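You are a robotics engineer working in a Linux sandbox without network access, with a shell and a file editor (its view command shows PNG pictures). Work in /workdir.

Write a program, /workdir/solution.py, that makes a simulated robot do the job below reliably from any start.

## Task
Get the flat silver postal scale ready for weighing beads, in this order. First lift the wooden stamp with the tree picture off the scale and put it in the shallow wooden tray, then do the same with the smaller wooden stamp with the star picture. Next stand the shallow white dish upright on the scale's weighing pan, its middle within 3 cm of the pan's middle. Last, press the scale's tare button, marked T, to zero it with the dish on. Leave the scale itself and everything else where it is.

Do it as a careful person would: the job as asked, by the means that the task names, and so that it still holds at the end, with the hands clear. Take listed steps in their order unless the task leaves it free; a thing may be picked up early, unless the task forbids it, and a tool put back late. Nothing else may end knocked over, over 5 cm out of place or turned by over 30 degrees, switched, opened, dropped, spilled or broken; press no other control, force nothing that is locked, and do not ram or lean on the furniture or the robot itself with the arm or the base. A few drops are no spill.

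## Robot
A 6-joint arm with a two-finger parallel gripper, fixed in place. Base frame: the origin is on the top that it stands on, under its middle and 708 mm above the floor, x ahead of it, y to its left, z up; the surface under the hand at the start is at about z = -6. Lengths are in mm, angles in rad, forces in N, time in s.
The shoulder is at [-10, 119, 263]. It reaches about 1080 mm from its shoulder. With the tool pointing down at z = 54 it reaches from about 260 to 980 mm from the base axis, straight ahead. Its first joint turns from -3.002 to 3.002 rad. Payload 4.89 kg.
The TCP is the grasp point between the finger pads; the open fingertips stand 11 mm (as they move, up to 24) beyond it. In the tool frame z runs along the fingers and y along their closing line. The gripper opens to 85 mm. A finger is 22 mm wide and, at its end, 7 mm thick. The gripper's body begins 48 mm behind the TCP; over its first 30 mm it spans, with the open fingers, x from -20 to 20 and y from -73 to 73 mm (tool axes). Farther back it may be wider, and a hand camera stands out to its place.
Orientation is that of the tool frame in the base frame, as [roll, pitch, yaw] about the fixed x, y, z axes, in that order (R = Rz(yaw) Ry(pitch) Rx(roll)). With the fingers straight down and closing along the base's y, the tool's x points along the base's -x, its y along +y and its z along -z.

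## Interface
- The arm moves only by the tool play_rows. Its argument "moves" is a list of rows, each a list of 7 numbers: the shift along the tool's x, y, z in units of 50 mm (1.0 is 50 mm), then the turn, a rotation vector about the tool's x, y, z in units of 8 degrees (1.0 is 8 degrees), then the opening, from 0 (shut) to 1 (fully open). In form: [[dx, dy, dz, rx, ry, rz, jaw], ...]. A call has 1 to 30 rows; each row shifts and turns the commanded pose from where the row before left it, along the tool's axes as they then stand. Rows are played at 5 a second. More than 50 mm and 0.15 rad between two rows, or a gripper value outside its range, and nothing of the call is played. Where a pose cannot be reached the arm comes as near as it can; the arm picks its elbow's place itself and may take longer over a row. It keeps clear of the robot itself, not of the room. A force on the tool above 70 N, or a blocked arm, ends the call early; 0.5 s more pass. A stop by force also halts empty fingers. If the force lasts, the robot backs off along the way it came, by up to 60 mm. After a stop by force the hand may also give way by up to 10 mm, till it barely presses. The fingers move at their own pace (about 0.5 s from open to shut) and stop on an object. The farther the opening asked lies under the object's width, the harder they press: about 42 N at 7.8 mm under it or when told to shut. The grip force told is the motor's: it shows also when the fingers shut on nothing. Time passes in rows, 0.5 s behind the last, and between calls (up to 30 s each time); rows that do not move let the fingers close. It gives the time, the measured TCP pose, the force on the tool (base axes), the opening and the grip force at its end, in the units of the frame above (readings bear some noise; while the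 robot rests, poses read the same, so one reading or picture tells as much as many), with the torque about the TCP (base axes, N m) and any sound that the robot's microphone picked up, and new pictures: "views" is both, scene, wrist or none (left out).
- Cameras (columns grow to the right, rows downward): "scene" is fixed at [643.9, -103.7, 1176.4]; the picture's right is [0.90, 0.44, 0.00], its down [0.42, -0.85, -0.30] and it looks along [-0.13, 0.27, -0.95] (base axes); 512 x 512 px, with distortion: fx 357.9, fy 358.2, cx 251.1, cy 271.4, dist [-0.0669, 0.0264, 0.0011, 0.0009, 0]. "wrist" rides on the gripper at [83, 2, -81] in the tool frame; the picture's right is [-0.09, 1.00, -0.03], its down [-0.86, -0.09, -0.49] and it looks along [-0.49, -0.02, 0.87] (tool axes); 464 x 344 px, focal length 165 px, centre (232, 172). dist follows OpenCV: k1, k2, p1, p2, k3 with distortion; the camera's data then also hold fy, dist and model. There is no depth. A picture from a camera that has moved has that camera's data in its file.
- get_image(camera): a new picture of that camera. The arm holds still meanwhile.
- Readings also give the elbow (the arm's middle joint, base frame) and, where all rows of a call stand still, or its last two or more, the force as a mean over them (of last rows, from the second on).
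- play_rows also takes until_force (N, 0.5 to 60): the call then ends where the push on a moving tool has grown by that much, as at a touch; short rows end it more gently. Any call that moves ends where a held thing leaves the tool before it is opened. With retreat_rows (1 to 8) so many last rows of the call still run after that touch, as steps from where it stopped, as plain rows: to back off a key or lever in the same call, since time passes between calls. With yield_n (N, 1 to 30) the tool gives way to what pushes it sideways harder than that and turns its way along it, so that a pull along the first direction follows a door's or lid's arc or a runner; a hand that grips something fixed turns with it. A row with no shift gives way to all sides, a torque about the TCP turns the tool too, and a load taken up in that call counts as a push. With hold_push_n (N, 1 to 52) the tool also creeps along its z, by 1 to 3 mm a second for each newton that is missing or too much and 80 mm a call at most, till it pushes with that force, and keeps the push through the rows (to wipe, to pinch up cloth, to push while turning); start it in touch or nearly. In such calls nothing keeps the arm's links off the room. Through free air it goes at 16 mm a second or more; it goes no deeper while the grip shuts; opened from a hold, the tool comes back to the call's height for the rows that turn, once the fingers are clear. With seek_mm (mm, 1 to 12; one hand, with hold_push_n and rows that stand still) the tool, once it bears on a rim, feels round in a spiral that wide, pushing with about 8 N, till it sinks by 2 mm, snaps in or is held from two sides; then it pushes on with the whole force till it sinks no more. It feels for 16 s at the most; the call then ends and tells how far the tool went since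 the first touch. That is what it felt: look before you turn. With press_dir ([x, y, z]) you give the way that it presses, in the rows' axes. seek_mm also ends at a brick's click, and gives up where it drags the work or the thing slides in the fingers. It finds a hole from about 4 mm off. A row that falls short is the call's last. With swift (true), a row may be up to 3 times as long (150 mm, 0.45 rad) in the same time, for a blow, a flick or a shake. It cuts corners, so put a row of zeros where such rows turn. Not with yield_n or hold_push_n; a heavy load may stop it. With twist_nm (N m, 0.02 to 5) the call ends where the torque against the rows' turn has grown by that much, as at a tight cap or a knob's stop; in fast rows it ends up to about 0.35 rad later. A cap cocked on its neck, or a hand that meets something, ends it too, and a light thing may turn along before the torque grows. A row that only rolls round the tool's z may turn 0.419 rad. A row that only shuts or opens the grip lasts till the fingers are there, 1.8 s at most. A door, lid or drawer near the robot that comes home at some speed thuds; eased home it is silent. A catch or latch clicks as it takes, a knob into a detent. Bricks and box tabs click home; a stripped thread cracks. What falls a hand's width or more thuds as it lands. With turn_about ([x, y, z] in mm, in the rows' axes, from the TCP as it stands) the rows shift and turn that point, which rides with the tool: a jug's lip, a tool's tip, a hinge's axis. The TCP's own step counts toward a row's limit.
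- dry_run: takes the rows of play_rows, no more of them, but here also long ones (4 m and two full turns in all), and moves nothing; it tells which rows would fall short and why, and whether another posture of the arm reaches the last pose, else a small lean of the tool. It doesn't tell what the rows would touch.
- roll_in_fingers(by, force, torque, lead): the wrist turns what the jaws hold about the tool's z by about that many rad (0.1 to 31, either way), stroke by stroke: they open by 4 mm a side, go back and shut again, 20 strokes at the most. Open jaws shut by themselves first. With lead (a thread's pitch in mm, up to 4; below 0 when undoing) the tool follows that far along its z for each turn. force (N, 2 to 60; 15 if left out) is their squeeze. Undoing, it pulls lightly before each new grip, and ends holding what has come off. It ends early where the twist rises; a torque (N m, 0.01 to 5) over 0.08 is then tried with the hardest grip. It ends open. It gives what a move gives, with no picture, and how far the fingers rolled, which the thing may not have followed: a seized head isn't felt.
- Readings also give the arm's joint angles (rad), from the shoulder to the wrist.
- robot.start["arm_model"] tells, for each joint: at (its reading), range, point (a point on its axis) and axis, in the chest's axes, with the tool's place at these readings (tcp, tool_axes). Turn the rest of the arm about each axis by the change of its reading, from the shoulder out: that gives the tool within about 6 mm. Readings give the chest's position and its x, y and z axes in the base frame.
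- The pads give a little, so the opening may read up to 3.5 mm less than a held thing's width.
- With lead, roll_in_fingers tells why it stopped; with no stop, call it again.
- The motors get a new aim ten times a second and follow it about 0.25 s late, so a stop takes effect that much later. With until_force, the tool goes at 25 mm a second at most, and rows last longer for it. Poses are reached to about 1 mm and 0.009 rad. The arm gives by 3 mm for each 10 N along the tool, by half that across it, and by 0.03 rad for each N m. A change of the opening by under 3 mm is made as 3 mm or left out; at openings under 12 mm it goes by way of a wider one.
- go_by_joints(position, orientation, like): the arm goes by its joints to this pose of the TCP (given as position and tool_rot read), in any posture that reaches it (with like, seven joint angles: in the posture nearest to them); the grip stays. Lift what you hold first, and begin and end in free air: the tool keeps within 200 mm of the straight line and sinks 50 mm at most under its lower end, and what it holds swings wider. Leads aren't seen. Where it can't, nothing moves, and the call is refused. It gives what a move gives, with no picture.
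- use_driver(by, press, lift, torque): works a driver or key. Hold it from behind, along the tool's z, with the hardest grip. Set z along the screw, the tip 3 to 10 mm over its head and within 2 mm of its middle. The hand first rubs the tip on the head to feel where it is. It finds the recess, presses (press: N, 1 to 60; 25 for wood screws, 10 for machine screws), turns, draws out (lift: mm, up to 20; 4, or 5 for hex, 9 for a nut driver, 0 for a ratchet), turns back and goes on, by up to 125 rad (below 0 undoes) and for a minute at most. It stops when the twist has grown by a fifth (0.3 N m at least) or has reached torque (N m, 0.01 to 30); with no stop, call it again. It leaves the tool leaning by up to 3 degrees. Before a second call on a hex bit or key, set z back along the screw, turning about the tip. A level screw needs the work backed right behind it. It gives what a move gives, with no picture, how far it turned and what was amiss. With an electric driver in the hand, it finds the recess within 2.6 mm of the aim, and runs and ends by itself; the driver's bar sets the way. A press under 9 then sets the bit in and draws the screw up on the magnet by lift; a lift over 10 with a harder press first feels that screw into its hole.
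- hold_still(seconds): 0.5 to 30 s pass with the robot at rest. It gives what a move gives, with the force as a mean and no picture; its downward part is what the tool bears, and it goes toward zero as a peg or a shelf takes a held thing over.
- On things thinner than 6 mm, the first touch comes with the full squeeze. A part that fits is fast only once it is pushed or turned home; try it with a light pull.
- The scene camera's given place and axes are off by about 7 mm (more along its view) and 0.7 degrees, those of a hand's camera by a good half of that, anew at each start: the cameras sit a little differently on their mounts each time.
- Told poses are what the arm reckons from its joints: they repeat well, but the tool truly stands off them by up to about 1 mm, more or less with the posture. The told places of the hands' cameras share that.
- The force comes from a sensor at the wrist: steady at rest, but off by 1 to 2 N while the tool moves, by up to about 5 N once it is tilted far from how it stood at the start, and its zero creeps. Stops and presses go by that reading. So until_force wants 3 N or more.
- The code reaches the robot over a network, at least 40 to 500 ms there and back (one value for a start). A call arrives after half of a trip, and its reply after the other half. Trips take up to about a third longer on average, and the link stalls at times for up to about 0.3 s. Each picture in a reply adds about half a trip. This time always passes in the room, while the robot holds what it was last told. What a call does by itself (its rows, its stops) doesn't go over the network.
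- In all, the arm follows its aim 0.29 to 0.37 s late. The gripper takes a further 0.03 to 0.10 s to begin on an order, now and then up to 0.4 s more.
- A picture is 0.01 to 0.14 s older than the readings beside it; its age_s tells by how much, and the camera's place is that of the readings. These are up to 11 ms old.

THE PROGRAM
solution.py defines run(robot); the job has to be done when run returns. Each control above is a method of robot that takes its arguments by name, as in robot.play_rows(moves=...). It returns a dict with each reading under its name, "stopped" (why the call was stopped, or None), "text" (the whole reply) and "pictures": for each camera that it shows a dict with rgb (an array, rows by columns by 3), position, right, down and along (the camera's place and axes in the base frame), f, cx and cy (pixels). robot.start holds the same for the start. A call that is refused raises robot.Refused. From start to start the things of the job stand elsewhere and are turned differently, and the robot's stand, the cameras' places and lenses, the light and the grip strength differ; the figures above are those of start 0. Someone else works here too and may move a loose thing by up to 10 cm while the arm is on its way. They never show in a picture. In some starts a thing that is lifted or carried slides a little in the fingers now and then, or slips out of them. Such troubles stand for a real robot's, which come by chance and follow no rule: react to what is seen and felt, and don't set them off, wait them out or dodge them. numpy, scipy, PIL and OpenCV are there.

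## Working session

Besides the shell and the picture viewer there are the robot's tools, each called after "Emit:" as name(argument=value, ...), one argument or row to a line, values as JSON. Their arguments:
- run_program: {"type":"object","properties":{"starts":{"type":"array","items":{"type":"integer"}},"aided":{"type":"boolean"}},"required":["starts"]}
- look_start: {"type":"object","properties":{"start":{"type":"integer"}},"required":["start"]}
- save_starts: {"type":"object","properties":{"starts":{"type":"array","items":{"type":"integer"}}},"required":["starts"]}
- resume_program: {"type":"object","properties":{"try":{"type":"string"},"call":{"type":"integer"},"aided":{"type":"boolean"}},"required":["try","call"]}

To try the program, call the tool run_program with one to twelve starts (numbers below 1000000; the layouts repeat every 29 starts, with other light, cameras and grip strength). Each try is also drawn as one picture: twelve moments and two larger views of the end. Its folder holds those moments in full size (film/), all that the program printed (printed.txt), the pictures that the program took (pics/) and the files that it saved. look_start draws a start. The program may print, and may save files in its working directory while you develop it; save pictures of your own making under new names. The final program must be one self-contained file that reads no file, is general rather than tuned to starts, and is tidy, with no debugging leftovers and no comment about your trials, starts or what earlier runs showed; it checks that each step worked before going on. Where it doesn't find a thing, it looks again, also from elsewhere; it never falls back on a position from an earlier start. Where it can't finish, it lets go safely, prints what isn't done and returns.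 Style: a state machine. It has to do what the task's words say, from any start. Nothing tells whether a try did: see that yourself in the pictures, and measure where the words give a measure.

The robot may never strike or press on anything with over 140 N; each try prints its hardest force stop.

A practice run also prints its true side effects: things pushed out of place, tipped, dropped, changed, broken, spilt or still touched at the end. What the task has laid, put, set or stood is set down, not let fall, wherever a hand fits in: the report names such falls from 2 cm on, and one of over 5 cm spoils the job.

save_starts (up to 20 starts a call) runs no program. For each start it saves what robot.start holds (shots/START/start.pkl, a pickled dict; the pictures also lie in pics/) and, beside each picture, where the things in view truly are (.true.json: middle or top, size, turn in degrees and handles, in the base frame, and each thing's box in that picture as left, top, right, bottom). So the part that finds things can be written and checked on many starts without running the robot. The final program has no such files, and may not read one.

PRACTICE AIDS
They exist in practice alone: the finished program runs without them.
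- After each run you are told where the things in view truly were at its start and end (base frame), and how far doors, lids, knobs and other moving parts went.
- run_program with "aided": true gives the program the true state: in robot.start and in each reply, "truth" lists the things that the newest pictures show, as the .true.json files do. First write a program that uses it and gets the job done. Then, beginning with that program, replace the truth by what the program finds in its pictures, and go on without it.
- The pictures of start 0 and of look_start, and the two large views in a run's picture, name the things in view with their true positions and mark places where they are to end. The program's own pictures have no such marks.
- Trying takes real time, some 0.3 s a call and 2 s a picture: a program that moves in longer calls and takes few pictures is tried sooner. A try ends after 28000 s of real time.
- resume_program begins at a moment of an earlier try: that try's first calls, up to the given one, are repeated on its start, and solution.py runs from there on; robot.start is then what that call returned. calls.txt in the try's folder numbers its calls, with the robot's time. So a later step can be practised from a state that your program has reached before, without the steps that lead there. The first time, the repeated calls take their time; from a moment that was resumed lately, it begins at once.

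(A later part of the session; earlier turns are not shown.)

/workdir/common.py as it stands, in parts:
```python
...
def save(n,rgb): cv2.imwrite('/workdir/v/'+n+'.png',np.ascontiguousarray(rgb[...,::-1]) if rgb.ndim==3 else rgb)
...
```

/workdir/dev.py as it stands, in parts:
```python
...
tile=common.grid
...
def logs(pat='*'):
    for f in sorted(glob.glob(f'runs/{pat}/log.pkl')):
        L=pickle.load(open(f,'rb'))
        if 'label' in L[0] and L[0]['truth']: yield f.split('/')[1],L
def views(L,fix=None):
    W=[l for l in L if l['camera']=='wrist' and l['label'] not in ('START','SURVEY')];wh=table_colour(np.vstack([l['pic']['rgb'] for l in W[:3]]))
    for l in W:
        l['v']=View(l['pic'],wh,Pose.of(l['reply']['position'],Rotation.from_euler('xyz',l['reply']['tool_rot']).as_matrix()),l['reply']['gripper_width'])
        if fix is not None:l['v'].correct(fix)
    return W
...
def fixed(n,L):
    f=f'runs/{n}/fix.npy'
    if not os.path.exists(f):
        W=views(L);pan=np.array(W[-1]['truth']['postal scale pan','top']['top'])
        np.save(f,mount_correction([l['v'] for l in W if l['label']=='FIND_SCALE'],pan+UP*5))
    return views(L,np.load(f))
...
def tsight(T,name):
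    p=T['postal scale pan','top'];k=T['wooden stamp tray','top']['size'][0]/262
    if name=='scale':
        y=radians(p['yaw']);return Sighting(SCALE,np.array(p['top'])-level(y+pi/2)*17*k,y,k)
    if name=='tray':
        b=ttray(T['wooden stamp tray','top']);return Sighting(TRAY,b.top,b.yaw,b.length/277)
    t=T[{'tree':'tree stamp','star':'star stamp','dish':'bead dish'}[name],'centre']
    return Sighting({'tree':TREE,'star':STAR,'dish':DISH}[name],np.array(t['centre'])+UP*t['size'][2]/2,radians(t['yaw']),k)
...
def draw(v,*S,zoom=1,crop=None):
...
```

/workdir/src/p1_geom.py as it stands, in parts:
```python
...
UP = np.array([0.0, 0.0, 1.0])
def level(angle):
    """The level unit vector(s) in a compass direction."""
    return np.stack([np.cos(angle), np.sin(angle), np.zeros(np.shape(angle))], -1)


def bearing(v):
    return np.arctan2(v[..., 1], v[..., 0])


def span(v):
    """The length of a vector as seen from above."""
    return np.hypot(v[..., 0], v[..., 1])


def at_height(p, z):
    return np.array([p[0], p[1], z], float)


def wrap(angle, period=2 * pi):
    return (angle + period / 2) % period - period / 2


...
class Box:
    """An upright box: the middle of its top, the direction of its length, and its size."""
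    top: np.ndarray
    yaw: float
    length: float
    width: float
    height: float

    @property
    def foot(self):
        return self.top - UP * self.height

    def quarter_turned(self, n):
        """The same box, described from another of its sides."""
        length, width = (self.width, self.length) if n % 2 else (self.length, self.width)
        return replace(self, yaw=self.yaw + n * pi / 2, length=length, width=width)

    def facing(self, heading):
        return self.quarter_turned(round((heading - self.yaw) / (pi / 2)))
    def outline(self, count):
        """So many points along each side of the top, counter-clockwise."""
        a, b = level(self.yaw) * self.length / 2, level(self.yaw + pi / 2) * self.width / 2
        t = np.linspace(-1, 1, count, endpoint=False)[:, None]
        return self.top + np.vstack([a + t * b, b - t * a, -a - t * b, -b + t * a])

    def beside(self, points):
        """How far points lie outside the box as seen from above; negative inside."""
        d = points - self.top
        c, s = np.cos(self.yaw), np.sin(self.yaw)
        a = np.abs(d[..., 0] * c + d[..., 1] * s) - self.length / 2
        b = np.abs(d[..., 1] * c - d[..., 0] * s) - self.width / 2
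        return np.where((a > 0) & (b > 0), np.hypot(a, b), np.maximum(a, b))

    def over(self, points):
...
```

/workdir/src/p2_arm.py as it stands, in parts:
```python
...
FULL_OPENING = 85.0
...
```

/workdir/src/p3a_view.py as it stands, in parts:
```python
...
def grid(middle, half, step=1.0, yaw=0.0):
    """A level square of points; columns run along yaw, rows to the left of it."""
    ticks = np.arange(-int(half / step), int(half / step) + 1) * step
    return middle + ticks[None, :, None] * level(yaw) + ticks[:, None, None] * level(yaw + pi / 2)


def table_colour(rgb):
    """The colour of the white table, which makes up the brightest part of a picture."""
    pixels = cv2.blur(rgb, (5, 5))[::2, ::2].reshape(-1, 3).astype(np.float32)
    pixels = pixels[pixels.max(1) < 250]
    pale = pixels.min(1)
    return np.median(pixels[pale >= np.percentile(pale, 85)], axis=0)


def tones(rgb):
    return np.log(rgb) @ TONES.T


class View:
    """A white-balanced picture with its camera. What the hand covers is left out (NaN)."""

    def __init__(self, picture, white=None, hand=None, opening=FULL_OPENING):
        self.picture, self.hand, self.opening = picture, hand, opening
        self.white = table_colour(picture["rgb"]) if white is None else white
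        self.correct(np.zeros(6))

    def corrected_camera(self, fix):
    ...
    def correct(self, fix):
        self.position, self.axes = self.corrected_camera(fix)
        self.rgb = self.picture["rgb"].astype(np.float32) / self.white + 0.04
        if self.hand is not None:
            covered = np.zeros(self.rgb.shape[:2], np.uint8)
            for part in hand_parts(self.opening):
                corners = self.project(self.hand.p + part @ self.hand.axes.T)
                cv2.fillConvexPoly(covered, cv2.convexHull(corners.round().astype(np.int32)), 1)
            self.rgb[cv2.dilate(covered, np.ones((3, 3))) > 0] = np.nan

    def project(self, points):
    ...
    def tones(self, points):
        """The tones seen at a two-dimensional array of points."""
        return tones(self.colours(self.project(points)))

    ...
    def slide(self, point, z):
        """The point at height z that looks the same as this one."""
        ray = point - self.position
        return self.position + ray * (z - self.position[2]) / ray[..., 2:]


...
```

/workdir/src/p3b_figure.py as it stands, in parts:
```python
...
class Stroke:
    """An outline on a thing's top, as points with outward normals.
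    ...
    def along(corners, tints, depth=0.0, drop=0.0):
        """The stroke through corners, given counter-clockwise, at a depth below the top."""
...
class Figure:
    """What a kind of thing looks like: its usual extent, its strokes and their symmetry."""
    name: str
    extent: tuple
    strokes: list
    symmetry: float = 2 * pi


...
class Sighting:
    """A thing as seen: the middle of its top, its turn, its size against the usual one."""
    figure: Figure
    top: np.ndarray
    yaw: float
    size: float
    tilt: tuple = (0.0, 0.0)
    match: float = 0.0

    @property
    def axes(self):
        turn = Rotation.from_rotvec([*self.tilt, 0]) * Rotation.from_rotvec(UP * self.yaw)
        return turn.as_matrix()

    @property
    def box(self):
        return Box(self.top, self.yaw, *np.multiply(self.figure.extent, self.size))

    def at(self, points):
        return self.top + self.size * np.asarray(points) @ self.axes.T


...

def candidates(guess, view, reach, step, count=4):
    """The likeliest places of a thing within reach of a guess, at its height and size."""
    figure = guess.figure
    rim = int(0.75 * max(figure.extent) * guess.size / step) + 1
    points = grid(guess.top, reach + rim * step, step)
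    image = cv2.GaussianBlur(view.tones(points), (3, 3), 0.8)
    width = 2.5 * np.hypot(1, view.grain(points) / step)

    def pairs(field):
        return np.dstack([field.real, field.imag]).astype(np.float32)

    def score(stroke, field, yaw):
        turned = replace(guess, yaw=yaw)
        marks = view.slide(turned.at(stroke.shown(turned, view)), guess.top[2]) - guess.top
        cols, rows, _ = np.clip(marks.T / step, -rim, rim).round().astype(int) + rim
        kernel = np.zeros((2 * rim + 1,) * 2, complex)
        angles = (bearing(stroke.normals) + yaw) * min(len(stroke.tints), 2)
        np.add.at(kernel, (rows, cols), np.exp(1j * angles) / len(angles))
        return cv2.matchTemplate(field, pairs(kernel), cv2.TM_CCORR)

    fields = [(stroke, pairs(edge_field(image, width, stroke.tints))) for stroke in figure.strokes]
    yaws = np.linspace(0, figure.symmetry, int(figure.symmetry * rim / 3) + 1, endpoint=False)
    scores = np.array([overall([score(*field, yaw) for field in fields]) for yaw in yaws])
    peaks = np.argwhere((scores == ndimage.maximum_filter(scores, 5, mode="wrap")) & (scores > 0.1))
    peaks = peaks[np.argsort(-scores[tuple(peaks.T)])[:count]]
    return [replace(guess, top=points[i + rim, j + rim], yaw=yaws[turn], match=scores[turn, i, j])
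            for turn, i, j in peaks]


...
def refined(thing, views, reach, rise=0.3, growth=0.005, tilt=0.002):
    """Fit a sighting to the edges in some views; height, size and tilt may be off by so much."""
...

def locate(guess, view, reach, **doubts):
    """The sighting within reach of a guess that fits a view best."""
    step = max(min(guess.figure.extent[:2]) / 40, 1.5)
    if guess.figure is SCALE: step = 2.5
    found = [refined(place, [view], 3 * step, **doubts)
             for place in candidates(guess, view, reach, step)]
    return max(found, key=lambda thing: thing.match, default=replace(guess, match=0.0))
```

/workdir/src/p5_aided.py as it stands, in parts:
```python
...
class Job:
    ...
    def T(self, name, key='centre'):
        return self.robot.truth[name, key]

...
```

View /workdir/v/a.png

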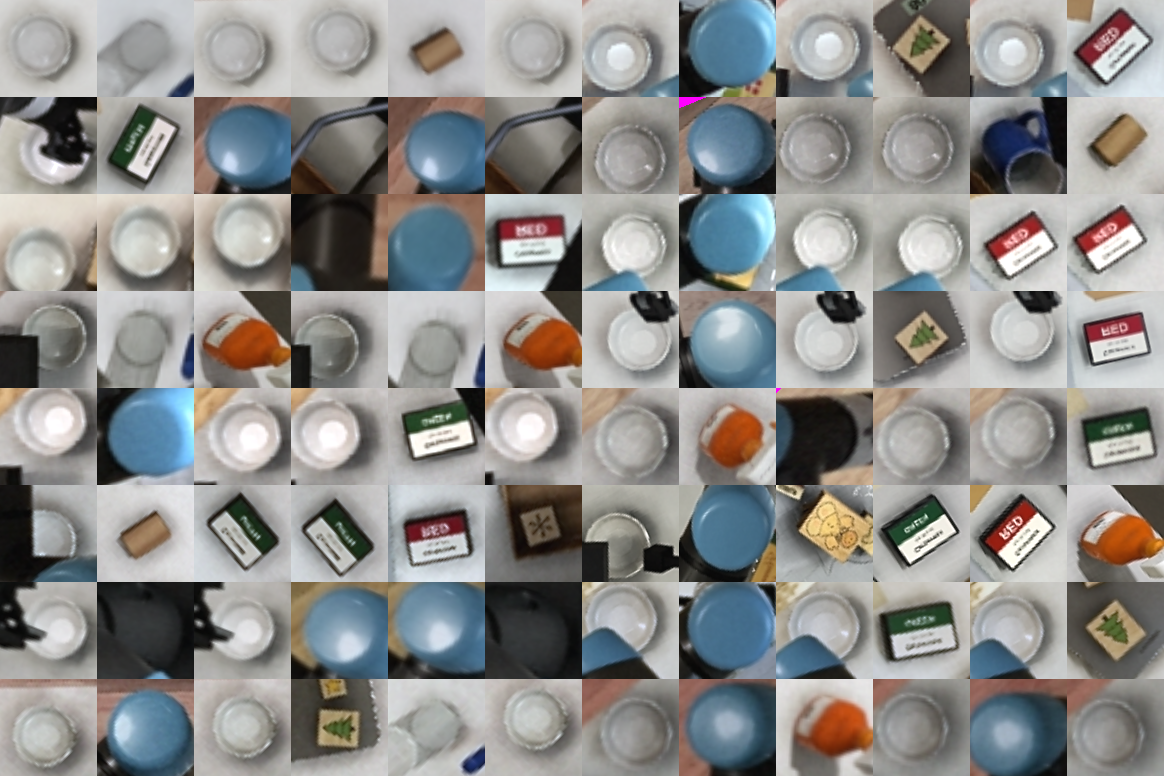

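```bash
cd /workdir; python - <<'E'
s=open('src/p3a_view.py').read()
s=s.replace('''    def __init__(self, picture, white=None, hand=None, opening=FULL_OPENING):
        self.picture, self.hand, self.opening = picture, hand, opening
        self.white = table_colour(picture["rgb"]) if white is None else white
        self.correct(np.zeros(6))
''','''    def __init__(self, picture, hand=None, opening=FULL_OPENING, fix=(0,) * 6):
        self.picture, self.hand, self.opening = picture, hand, opening
        self.correct(fix)
''').replace('''self.picture["rgb"].astype(np.float32) / self.white + 0.04''','''self.picture["rgb"] / table_colour(self.picture["rgb"]) + np.float32(0.04)''')
open('src/p3a_view.py','w').write(s)
s=open('dev.py').read()
s=s.replace("View(l['pic'],wh,","View(l['pic'],").replace(";wh=table_colour(np.vstack([l['pic']['rgb'] for l in W[:3]]))","")
s+='''def err(s,t): return f"{(s.top-t.top).round(1)} y{np.degrees(wrap(s.yaw-t.yaw,s.figure.symmetry or 1e-9)):.1f} k{s.size/t.size:.3f} t{np.degrees(np.hypot(*s.tilt)):.0f} m{s.match:.2f}"
'''
open('dev.py','w').write(s)
s=open('src/p3b_figure.py').read()
s=s.replace('''    """What a kind of thing looks like: its usual extent, its strokes and their symmetry."""
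    name: str
    extent: tuple
    strokes: list
    symmetry: float = 2 * pi
''','''    """What a kind of thing looks like."""
    name: str
    extent: tuple
    strokes: list
    symmetry: float = 2 * pi
    step: float = 1.5      # of the grid on which it is looked for
    white: bool = False
''').replace("its size against the usual one","its size against the figure's")
s=s.replace('''def candidates(guess, view, reach, step, count=4):
    """The likeliest places of a thing within reach of a guess, at its height and size."""
    figure = guess.figure
''','''def whiteness(image, width):
    """The share of white or light grey around each point of a top view."""
    white = (np.abs(image - (-0.3, 0, 0.04)) < (0.9, 0.11, 0.2)).all(-1)
    return ndimage.uniform_filter(white.astype(np.float32), width)


def candidates(guess, view, reach, count=4):
    """The likeliest places of a thing within reach of a guess, at its height and size."""
    figure = guess.figure
    step = max(figure.step, reach / 260)
''')
s=s.replace('''    peaks = np.argwhere((scores ==''','''    if figure.white:
        scores *= np.minimum(1.3 * whiteness(image, rim)[rim:-rim, rim:-rim], 1)
    peaks = np.argwhere((scores ==''').replace('(scores > 0.1))','(scores > 0.2))')
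a=s.index("def locate")
s=s[:a]+'''def locate(guess, view, reach, **doubts):
    """The sighting within reach of a guess that fits a view best."""
    places = candidates(guess, view, reach)
    found = [refined(place, [view], 3 * guess.figure.step, **doubts)
             for place in places if place.match > 0.8 * places[0].match]
    return max(found, key=lambda thing: thing.match, default=replace(guess, match=0.0))


'''
open('src/p3b_figure.py','w').write(s)
E
cat > src/p3c_things.py <<'E'
# --------------------------------------------------------------------------- the things

def rectangle(length, width, middle=(0, 0)):
    return np.array([(1, -1), (1, 1), (-1, 1), (-1, -1)]) * (length / 2, width / 2) + middle


def circle(radius, middle=(0, 0)):
    return radius * level(np.linspace(0, 2 * pi, 64, endpoint=False))[:, :2] + middle


def mirrored(right_half):
    return right_half + [(-x, y) for x, y in right_half[::-1] if x]


def wooden_top(length, width):
    return Stroke.along(rectangle(length, width), [(6, 0, 0), (0, 0, 8)])


TREE = Figure("tree stamp", (53, 59, 22), [wooden_top(53, 59), Stroke.along(mirrored(
    [(19.5, -18.2), (7.5, -6.4), (15.5, -6.3), (5.5, 4.6), (11, 4.7), (0, 23)]), [(-1, -6, 0)])])
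STAR = Figure("star stamp", (35, 35, 22), [wooden_top(35, 35), Stroke.along(mirrored(
    [(0, -7.6), (8.5, -12), (5.7, -2.2), (11.8, 4), (3, 3.8), (0, 13)]), [(0, 0, 8)])])
OTHER_STAMP = Figure("stamp", (47, 47, 22), [wooden_top(47, 47)], symmetry=pi / 2)

PAN, DISPLAY, BUTTON = (0, 17, 0), (0, -79.5, 0), (51.3, -79.5, 2)
SCALE = Figure("scale", (157, 203, 17), [
    Stroke.along(rectangle(155, 200.5), [(6, 0, 0), (-6, 0, 0)]),
    Stroke.along(rectangle(55, 22, DISPLAY[:2]), [(0, -25, 12)]),
    Stroke.along(circle(8, BUTTON[:2]), [(-4, 0, 0)], depth=-1)], step=2.5)

TRAY = Figure("tray", (277, 185, 26), [
    Stroke.along(rectangle(275.5, 183.5), [(0, 5, 3)], depth=1.2, drop=22)], symmetry=pi, step=6)
DISH = Figure("dish", (91, 91, 29), [
    Stroke.along(circle(46.2), [(14, 0, 0), (-14, 0, 0)], depth=2)], symmetry=0, step=2, white=True)


def tray_inside(tray):
    box, walls = tray.box, 15 * tray.size
    return replace(box, length=box.length - walls, width=box.width - walls, height=20 * tray.size)


def tray_walls(tray):
    thickness = 7.5 * tray.size
    return [replace(side, top=side.top + level(side.yaw) * (side.length - thickness) / 2,
                    length=thickness) for side in map(tray.box.quarter_turned, range(4))]


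def stamps_in(tray, views):
    """The stamps of any kind that lie in the tray."""
    inside = tray_inside(tray)
    guess = Sighting(OTHER_STAMP, inside.foot + UP * OTHER_STAMP.extent[2] * tray.size, 0, tray.size)
    found = [refined(place, views, 5, growth=0.05)
             for place in candidates(guess, views[-1], inside.length / 2, count=10)
             if inside.beside(place.box.outline(1)).max() < 4]
    return [stamp for stamp in found if stamp.match > SURE]


def things_beside(tray, views):
    """Boxes around tall, strongly coloured things, such as a mug or a bottle, near the tray."""
    boxes = []
    for height in (40, 80, 120):
        points = grid(tray.box.foot + UP * height, 400, 8)
        _, red, yellow = np.moveaxis([view.tones(points) for view in views], -1, 0)
        vivid = (red > 0.85) | (yellow < -0.6)
        filled = (vivid | np.isnan(red)).all(0) & (vivid.sum(0) > 1) & (tray.box.beside(points) > 0)
        blobs, count = ndimage.label(ndimage.binary_opening(filled))
        for blob in range(1, count + 1):
            middle, (length, width), angle = cv2.minAreaRect(np.float32(points[blobs == blob, :2]))
            top = at_height(middle, points[0, 0, 2] + 0.7 * height)
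            boxes.append(Box(top, radians(angle), length + 8, width + 8, 1.7 * height))
    return boxes


def shows_zero(scale, view):
    """Whether the display reads "0 g": its centred text is then too short to reach either side."""
    x, y = np.meshgrid(np.arange(-24, 24.5, 0.5), np.arange(-3, 8.0))
    light = view.tones(scale.at(np.dstack([x, y, 0 * x]) + DISPLAY))[..., 0].mean(0)
    ink = np.percentile(light, 90) - light
    inner, outer = np.abs(x[0]) < 13, np.abs(np.abs(x[0]) - 18) < 2
    return ink[inner].mean(), ink[outer].mean() / ink[inner].mean()


SURE = 0.6
E
cat > t_a.py <<'E'
from dev import *
ims=[]
for n,L in logs():
    if n<'009' or n[:3]=='010':continue
    W=fixed(n,L);G=lambda lab:[l for l in W if l['label']==lab]
    V=[l['v'] for l in G('FIND_TRAY')];t=tsight(G('FIND_TRAY')[-1]['truth'],'tray');SURE=.3
    a=refined(t,V,6,rise=.3,growth=.01)
    S=stamps_in(a,V);B=things_beside(a,V);print(n,err(a,t),[(tuple((t.axes.T@(s.top-t.top)/t.size)[:2].round().astype(int).tolist()),round(float(s.match),2)) for s in S])
    print('    ',[np.array(shows_zero(refined(tsight(l['truth'],'scale'),[l['v']],3),l['v'])) for l in G('FIND_SCALE')[1:2]+G('CHECK_DISH')[-1:]+G('CHECK_ZERO')])
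    im=draw(V[0],a)
    for b in B:
        for z in (0,b.height):cv2.polylines(im,[V[0].project(b.outline(1)-UP*z).astype(np.int32)],True,(255,255,0) if z else (0,255,0))
    ims.append(im[:230])
save('a',tile(ims,3))
E
python t_a.py
```

```text
009_start20 [-2.2 -2.  -0.1] y-0.6 k0.994 t0 m0.97 [((-92, 45), 1.0), ((-90, 64), 0.82), ((78, -12), 0.7), ((75, 33), 0.72), ((-116, 47), 0.72), ((76, 33), 0.71)]
     [array([0.61, 1.65], dtype=float32)]
009_start21 [-0.8 -0.4  0.3] y0.1 k0.998 t0 m0.95 [((-92, 46), 0.99), ((109, -62), 0.64), ((-79, 45), 0.63), ((-91, 68), 0.65), ((-78, -44), 0.77), ((113, -42), 0.68)]
     [array([0.3, 1.5], dtype=float32)]
009_start22 [-0.  -0.4  0.1] y0.5 k0.997 t0 m0.98 [((-92, 45), 1.0), ((-93, 34), 0.68), ((-90, 63), 0.77), ((-92, 45), 1.0), ((-46, 43), 0.7), ((72, -62), 0.63), ((110, 67), 0.72)]
     [array([0.64, 1.63], dtype=float32), array([0.61, 1.27], dtype=float32), array([0.74, 0.26], dtype=float32)]
009_start23 [-1.5 -0.9  0.2] y0.2 k1.000 t0 m0.94 [((-93, 45), 1.0), ((-116, 46), 0.8), ((-95, 30), 0.7), ((-48, 41), 0.71), ((-109, -66), 0.64), ((79, -13), 0.67), ((78, -65), 0.77), ((-95, 25), 0.68), ((81, 39), 0.75)]
     [array([0.57, 1.59], dtype=float32), array([0.53, 1.3 ], dtype=float32), array([0.6 , 0.12], dtype=float32)]
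009_start4 [-1.1 -4.2 -0.6] y0.4 k0.972 t0 m0.93 [((-79, 47), 0.99), ((-104, 53), 0.8), ((-55, 40), 0.67), ((-79, 21), 0.71), ((-77, -69), 0.7), ((-79, 21), 0.72)]
     [array([0.43, 1.29], dtype=float32), array([0.4 , 1.14], dtype=float32), array([0.36, 0.19], dtype=float32)]
009_start7 [-2.5 -0.1  0.3] y-0.2 k1.006 t0 m0.95 [((-94, 46), 1.0), ((76, -67), 0.68), ((76, -8), 0.62), ((-117, 47), 0.76), ((79, 39), 0.68), ((79, 39), 0.68), ((-47, 41), 0.7)]
     [array([0.65, 1.57], dtype=float32), array([0.64, 1.47], dtype=float32), array([0.63, 0.07], dtype=float32)]
011_start1 [-0.7  1.5  0.1] y0.5 k0.999 t0 m0.99 [((-94, 45), 1.0), ((-92, 63), 0.79), ((-96, 27), 0.71), ((110, 66), 0.73), ((80, 37), 0.69)]
     [array([0.37, 1.66], dtype=float32), array([0.48, 1.24], dtype=float32), array([0.36, 0.04], dtype=float32)]
011_start13 [0.1 0.3 0.2] y0.2 k1.006 t0 m0.97 [((-93, 46), 1.0), ((76, 46), 0.73), ((105, 62), 0.72), ((72, -62), 0.64), ((-46, 48), 0.72), ((79, -55), 0.63), ((75, -2), 0.64)]
     [array([0.4 , 1.75], dtype=float32), array([0.56, 1.32], dtype=float32), array([0.44, 0.05], dtype=float32)]
011_start15 [ 0.7 -0.9 -0.5] y0.1 k0.996 t0 m0.89 [((-93, 52), 1.0), ((92, 36), 0.63), ((-113, 55), 0.71)]
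     [array([0.51, 1.66], dtype=float32), array([0.51, 1.45], dtype=float32), array([0.55, 0.04], dtype=float32)]
011_start49 [-1.3 -0.6  0.2] y-0.0 k1.000 t0 m0.94 [((-93, 46), 1.0), ((-91, 64), 0.76), ((73, 36), 0.66), ((73, 36), 0.66)]
     [array([0.38, 1.59], dtype=float32), array([0.3 , 1.44], dtype=float32), array([0.43, 0.08], dtype=float32)]
011_start50 [-1.9  0.8  0.3] y0.5 k0.995 t0 m0.95 [((-92, 45), 1.0), ((116, -62), 0.69), ((-92, 65), 0.6), ((-92, 45), 1.0), ((114, -42), 0.67)]
     [array([0.37, 1.61], dtype=float32), array([0.33, 1.01], dtype=float32), array([0.33, 0.9 ], dtype=float32)]
011_start8 [ 0.3 -0.3 -0.2] y0.8 k1.002 t0 m0.97 [((-105, 20), 1.0), ((-103, 4), 0.69), ((-113, 64), 0.88), ((-103, 4), 0.7), ((108, 64), 0.65)]
     [array([0.63, 1.39], dtype=float32), array([0.59, 1.24], dtype=float32), array([0.68, 0.17], dtype=float32)]
```

View /workdir/v/a.png

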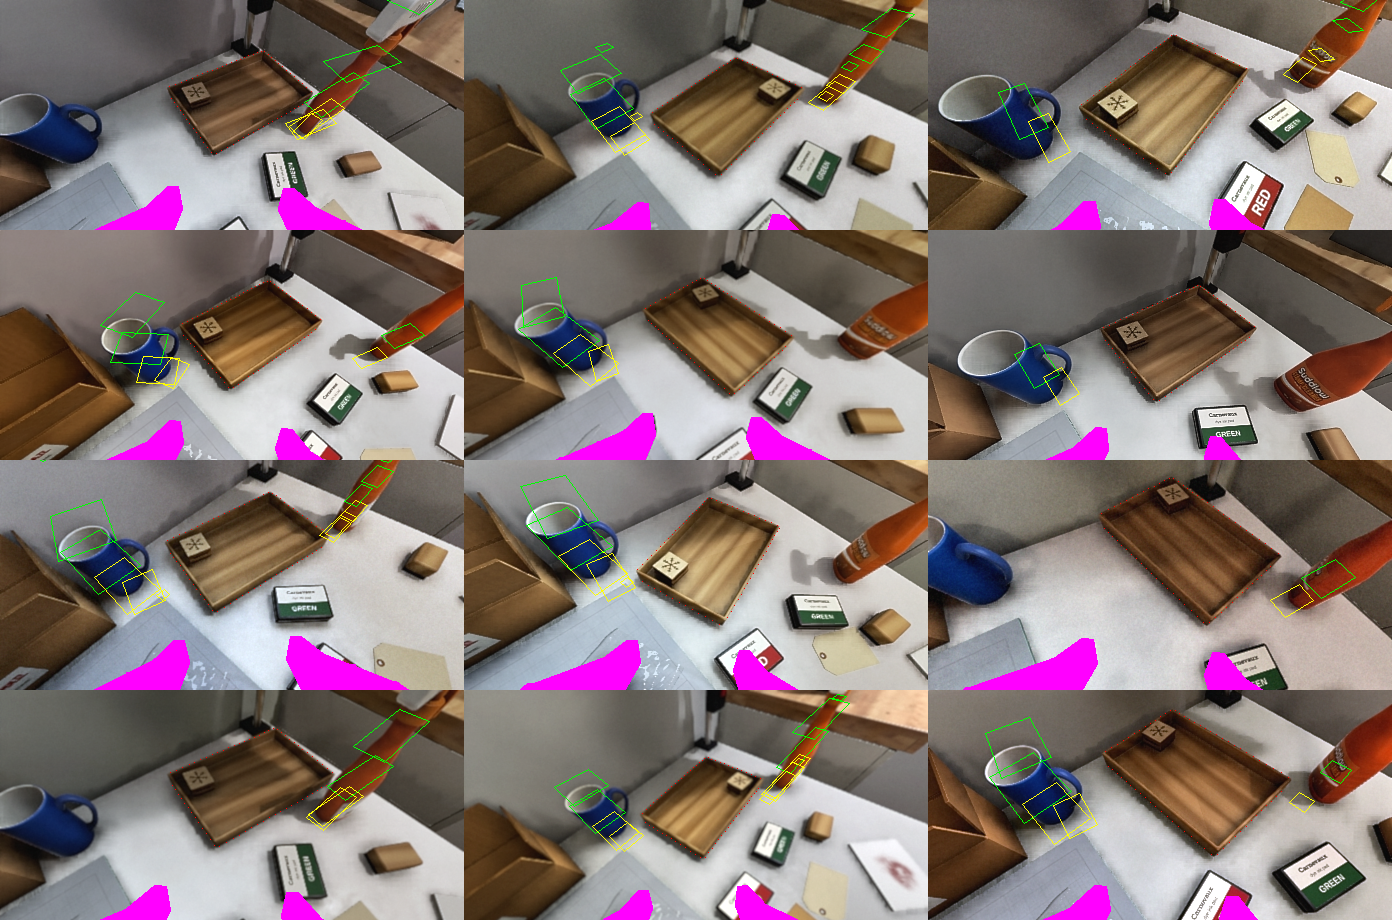

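```bash
cd /workdir; python - <<'E'
s=open('src/p1_geom.py').read()
s=s.replace('''    height: float

    @property
    def foot''','''    height: float
    rounding: float = 0.0  # added all round

    @property
    def foot''').replace("np.maximum(a, b))\n","np.maximum(a, b)) - self.rounding\n")
open('src/p1_geom.py','w').write(s)
s=open('src/p3c_things.py').read()
a=s.index("def things_beside");b=s.index("def shows_zero")
s=s[:a]+'''def things_beside(tray, view):
    """Columns around tall, strongly coloured things, such as a mug or a bottle, near the tray."""
    points = grid(tray.box.foot, 700, 4)
    _, red, yellow = np.moveaxis(view.tones(points), -1, 0)
    vivid = ((red > 0.62) | (yellow < -0.6)) & (tray.box.beside(points) > 4)
    vivid &= tray.box.beside(view.slide(points, tray.top[2])) > 4
    blobs, count = ndimage.label(ndimage.binary_opening(vivid, iterations=3))
    columns = []
    for blob in range(1, count + 1):
        shadow = points[blobs == blob] - view.position
        near, far = span(shadow).min(), span(shadow).max()
        base = shadow[span(shadow) < near + 70]
        ahead = bearing(base.mean(0))
        radius = min(np.ptp(base @ level(ahead + pi / 2)) / 2, 50)
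        height = -shadow[0, 2] * (1 - (near + radius) / far)
        if height > 45:
            top = view.position + level(ahead) * (near + radius) + UP * (shadow[0, 2] + 1.4 * height)
            columns.append(Box(top, 0.0, 0.0, 0.0, 1.4 * height, radius))
    return columns


'''+s[b:]
s=s.replace('''[wooden_top(47, 47)], symmetry=pi / 2)''','''[
    Stroke.along(rectangle(47, 47), [(5, 0, 0)])], symmetry=pi / 2)''')
s=s.replace("return ink[inner].mean(), ink[outer].mean() / ink[inner].mean()","return ink[inner].mean() > max(0.1, 1.8 * ink[outer].mean())")
open('src/p3c_things.py','w').write(s)
s=open('t_a.py').read()
s=s.replace("things_beside(a,V)","things_beside(a,V[0])").replace("b.outline(1)","b.top+b.rounding*level(np.arange(0,6.3,.3))").replace("SURE=.3","SURE=.55").replace("[:230]","[:200]")
s='\n'.join(l for l in s.split('\n') if 'shows_zero' not in l)
open('t_a.py','w').write(s)
E
python t_a.py
```

```text
009_start20 [-2.2 -2.  -0.1] y-0.6 k0.994 t0 m0.97 [((-92, 45), 1.0), ((75, 33), 0.71), ((75, 33), 0.71), ((78, -4), 0.62), ((77, -69), 0.61)]
009_start21 [-0.8 -0.4  0.3] y0.1 k0.998 t0 m0.95 [((-92, 46), 1.0), ((-73, -37), 0.65), ((-92, 46), 1.0)]
009_start22 [-0.  -0.4  0.1] y0.5 k0.997 t0 m0.98 [((-92, 45), 1.0), ((76, 43), 0.66), ((-67, 43), 0.67), ((-92, 45), 1.0)]
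009_start23 [-1.5 -0.9  0.2] y0.2 k1.000 t0 m0.94 [((-93, 45), 1.0), ((81, 41), 0.66), ((-93, 45), 1.0)]
009_start4 [-1.1 -4.2 -0.6] y0.4 k0.972 t0 m0.93 [((-79, 47), 0.99), ((-79, 47), 0.99)]
009_start7 [-2.5 -0.1  0.3] y-0.2 k1.006 t0 m0.95 [((-94, 46), 1.0), ((78, 40), 0.66), ((78, 40), 0.66), ((-95, 35), 0.7), ((78, -64), 0.61), ((-69, 43), 0.68), ((-44, 42), 0.61)]
011_start1 [-0.7  1.5  0.1] y0.5 k0.999 t0 m0.99 [((-94, 45), 1.0), ((78, 38), 0.66), ((-69, 41), 0.61), ((-95, 33), 0.64)]
011_start13 [0.1 0.3 0.2] y0.2 k1.006 t0 m0.97 [((-93, 46), 1.0), ((78, -56), 0.61), ((75, 47), 0.7), ((78, -56), 0.6), ((75, 47), 0.7)]
011_start15 [ 0.7 -0.9 -0.5] y0.1 k0.996 t0 m0.89 [((-93, 52), 1.0)]
011_start49 [-1.3 -0.6  0.2] y-0.0 k1.000 t0 m0.94 [((-93, 46), 1.0), ((73, 37), 0.68)]
011_start50 [-1.9  0.8  0.3] y0.5 k0.995 t0 m0.95 [((-92, 45), 1.0), ((-79, -34), 0.63), ((113, -42), 0.7), ((-92, 45), 1.0)]
011_start8 [ 0.3 -0.3 -0.2] y0.8 k1.002 t0 m0.97 [((-105, 20), 1.0)]
```

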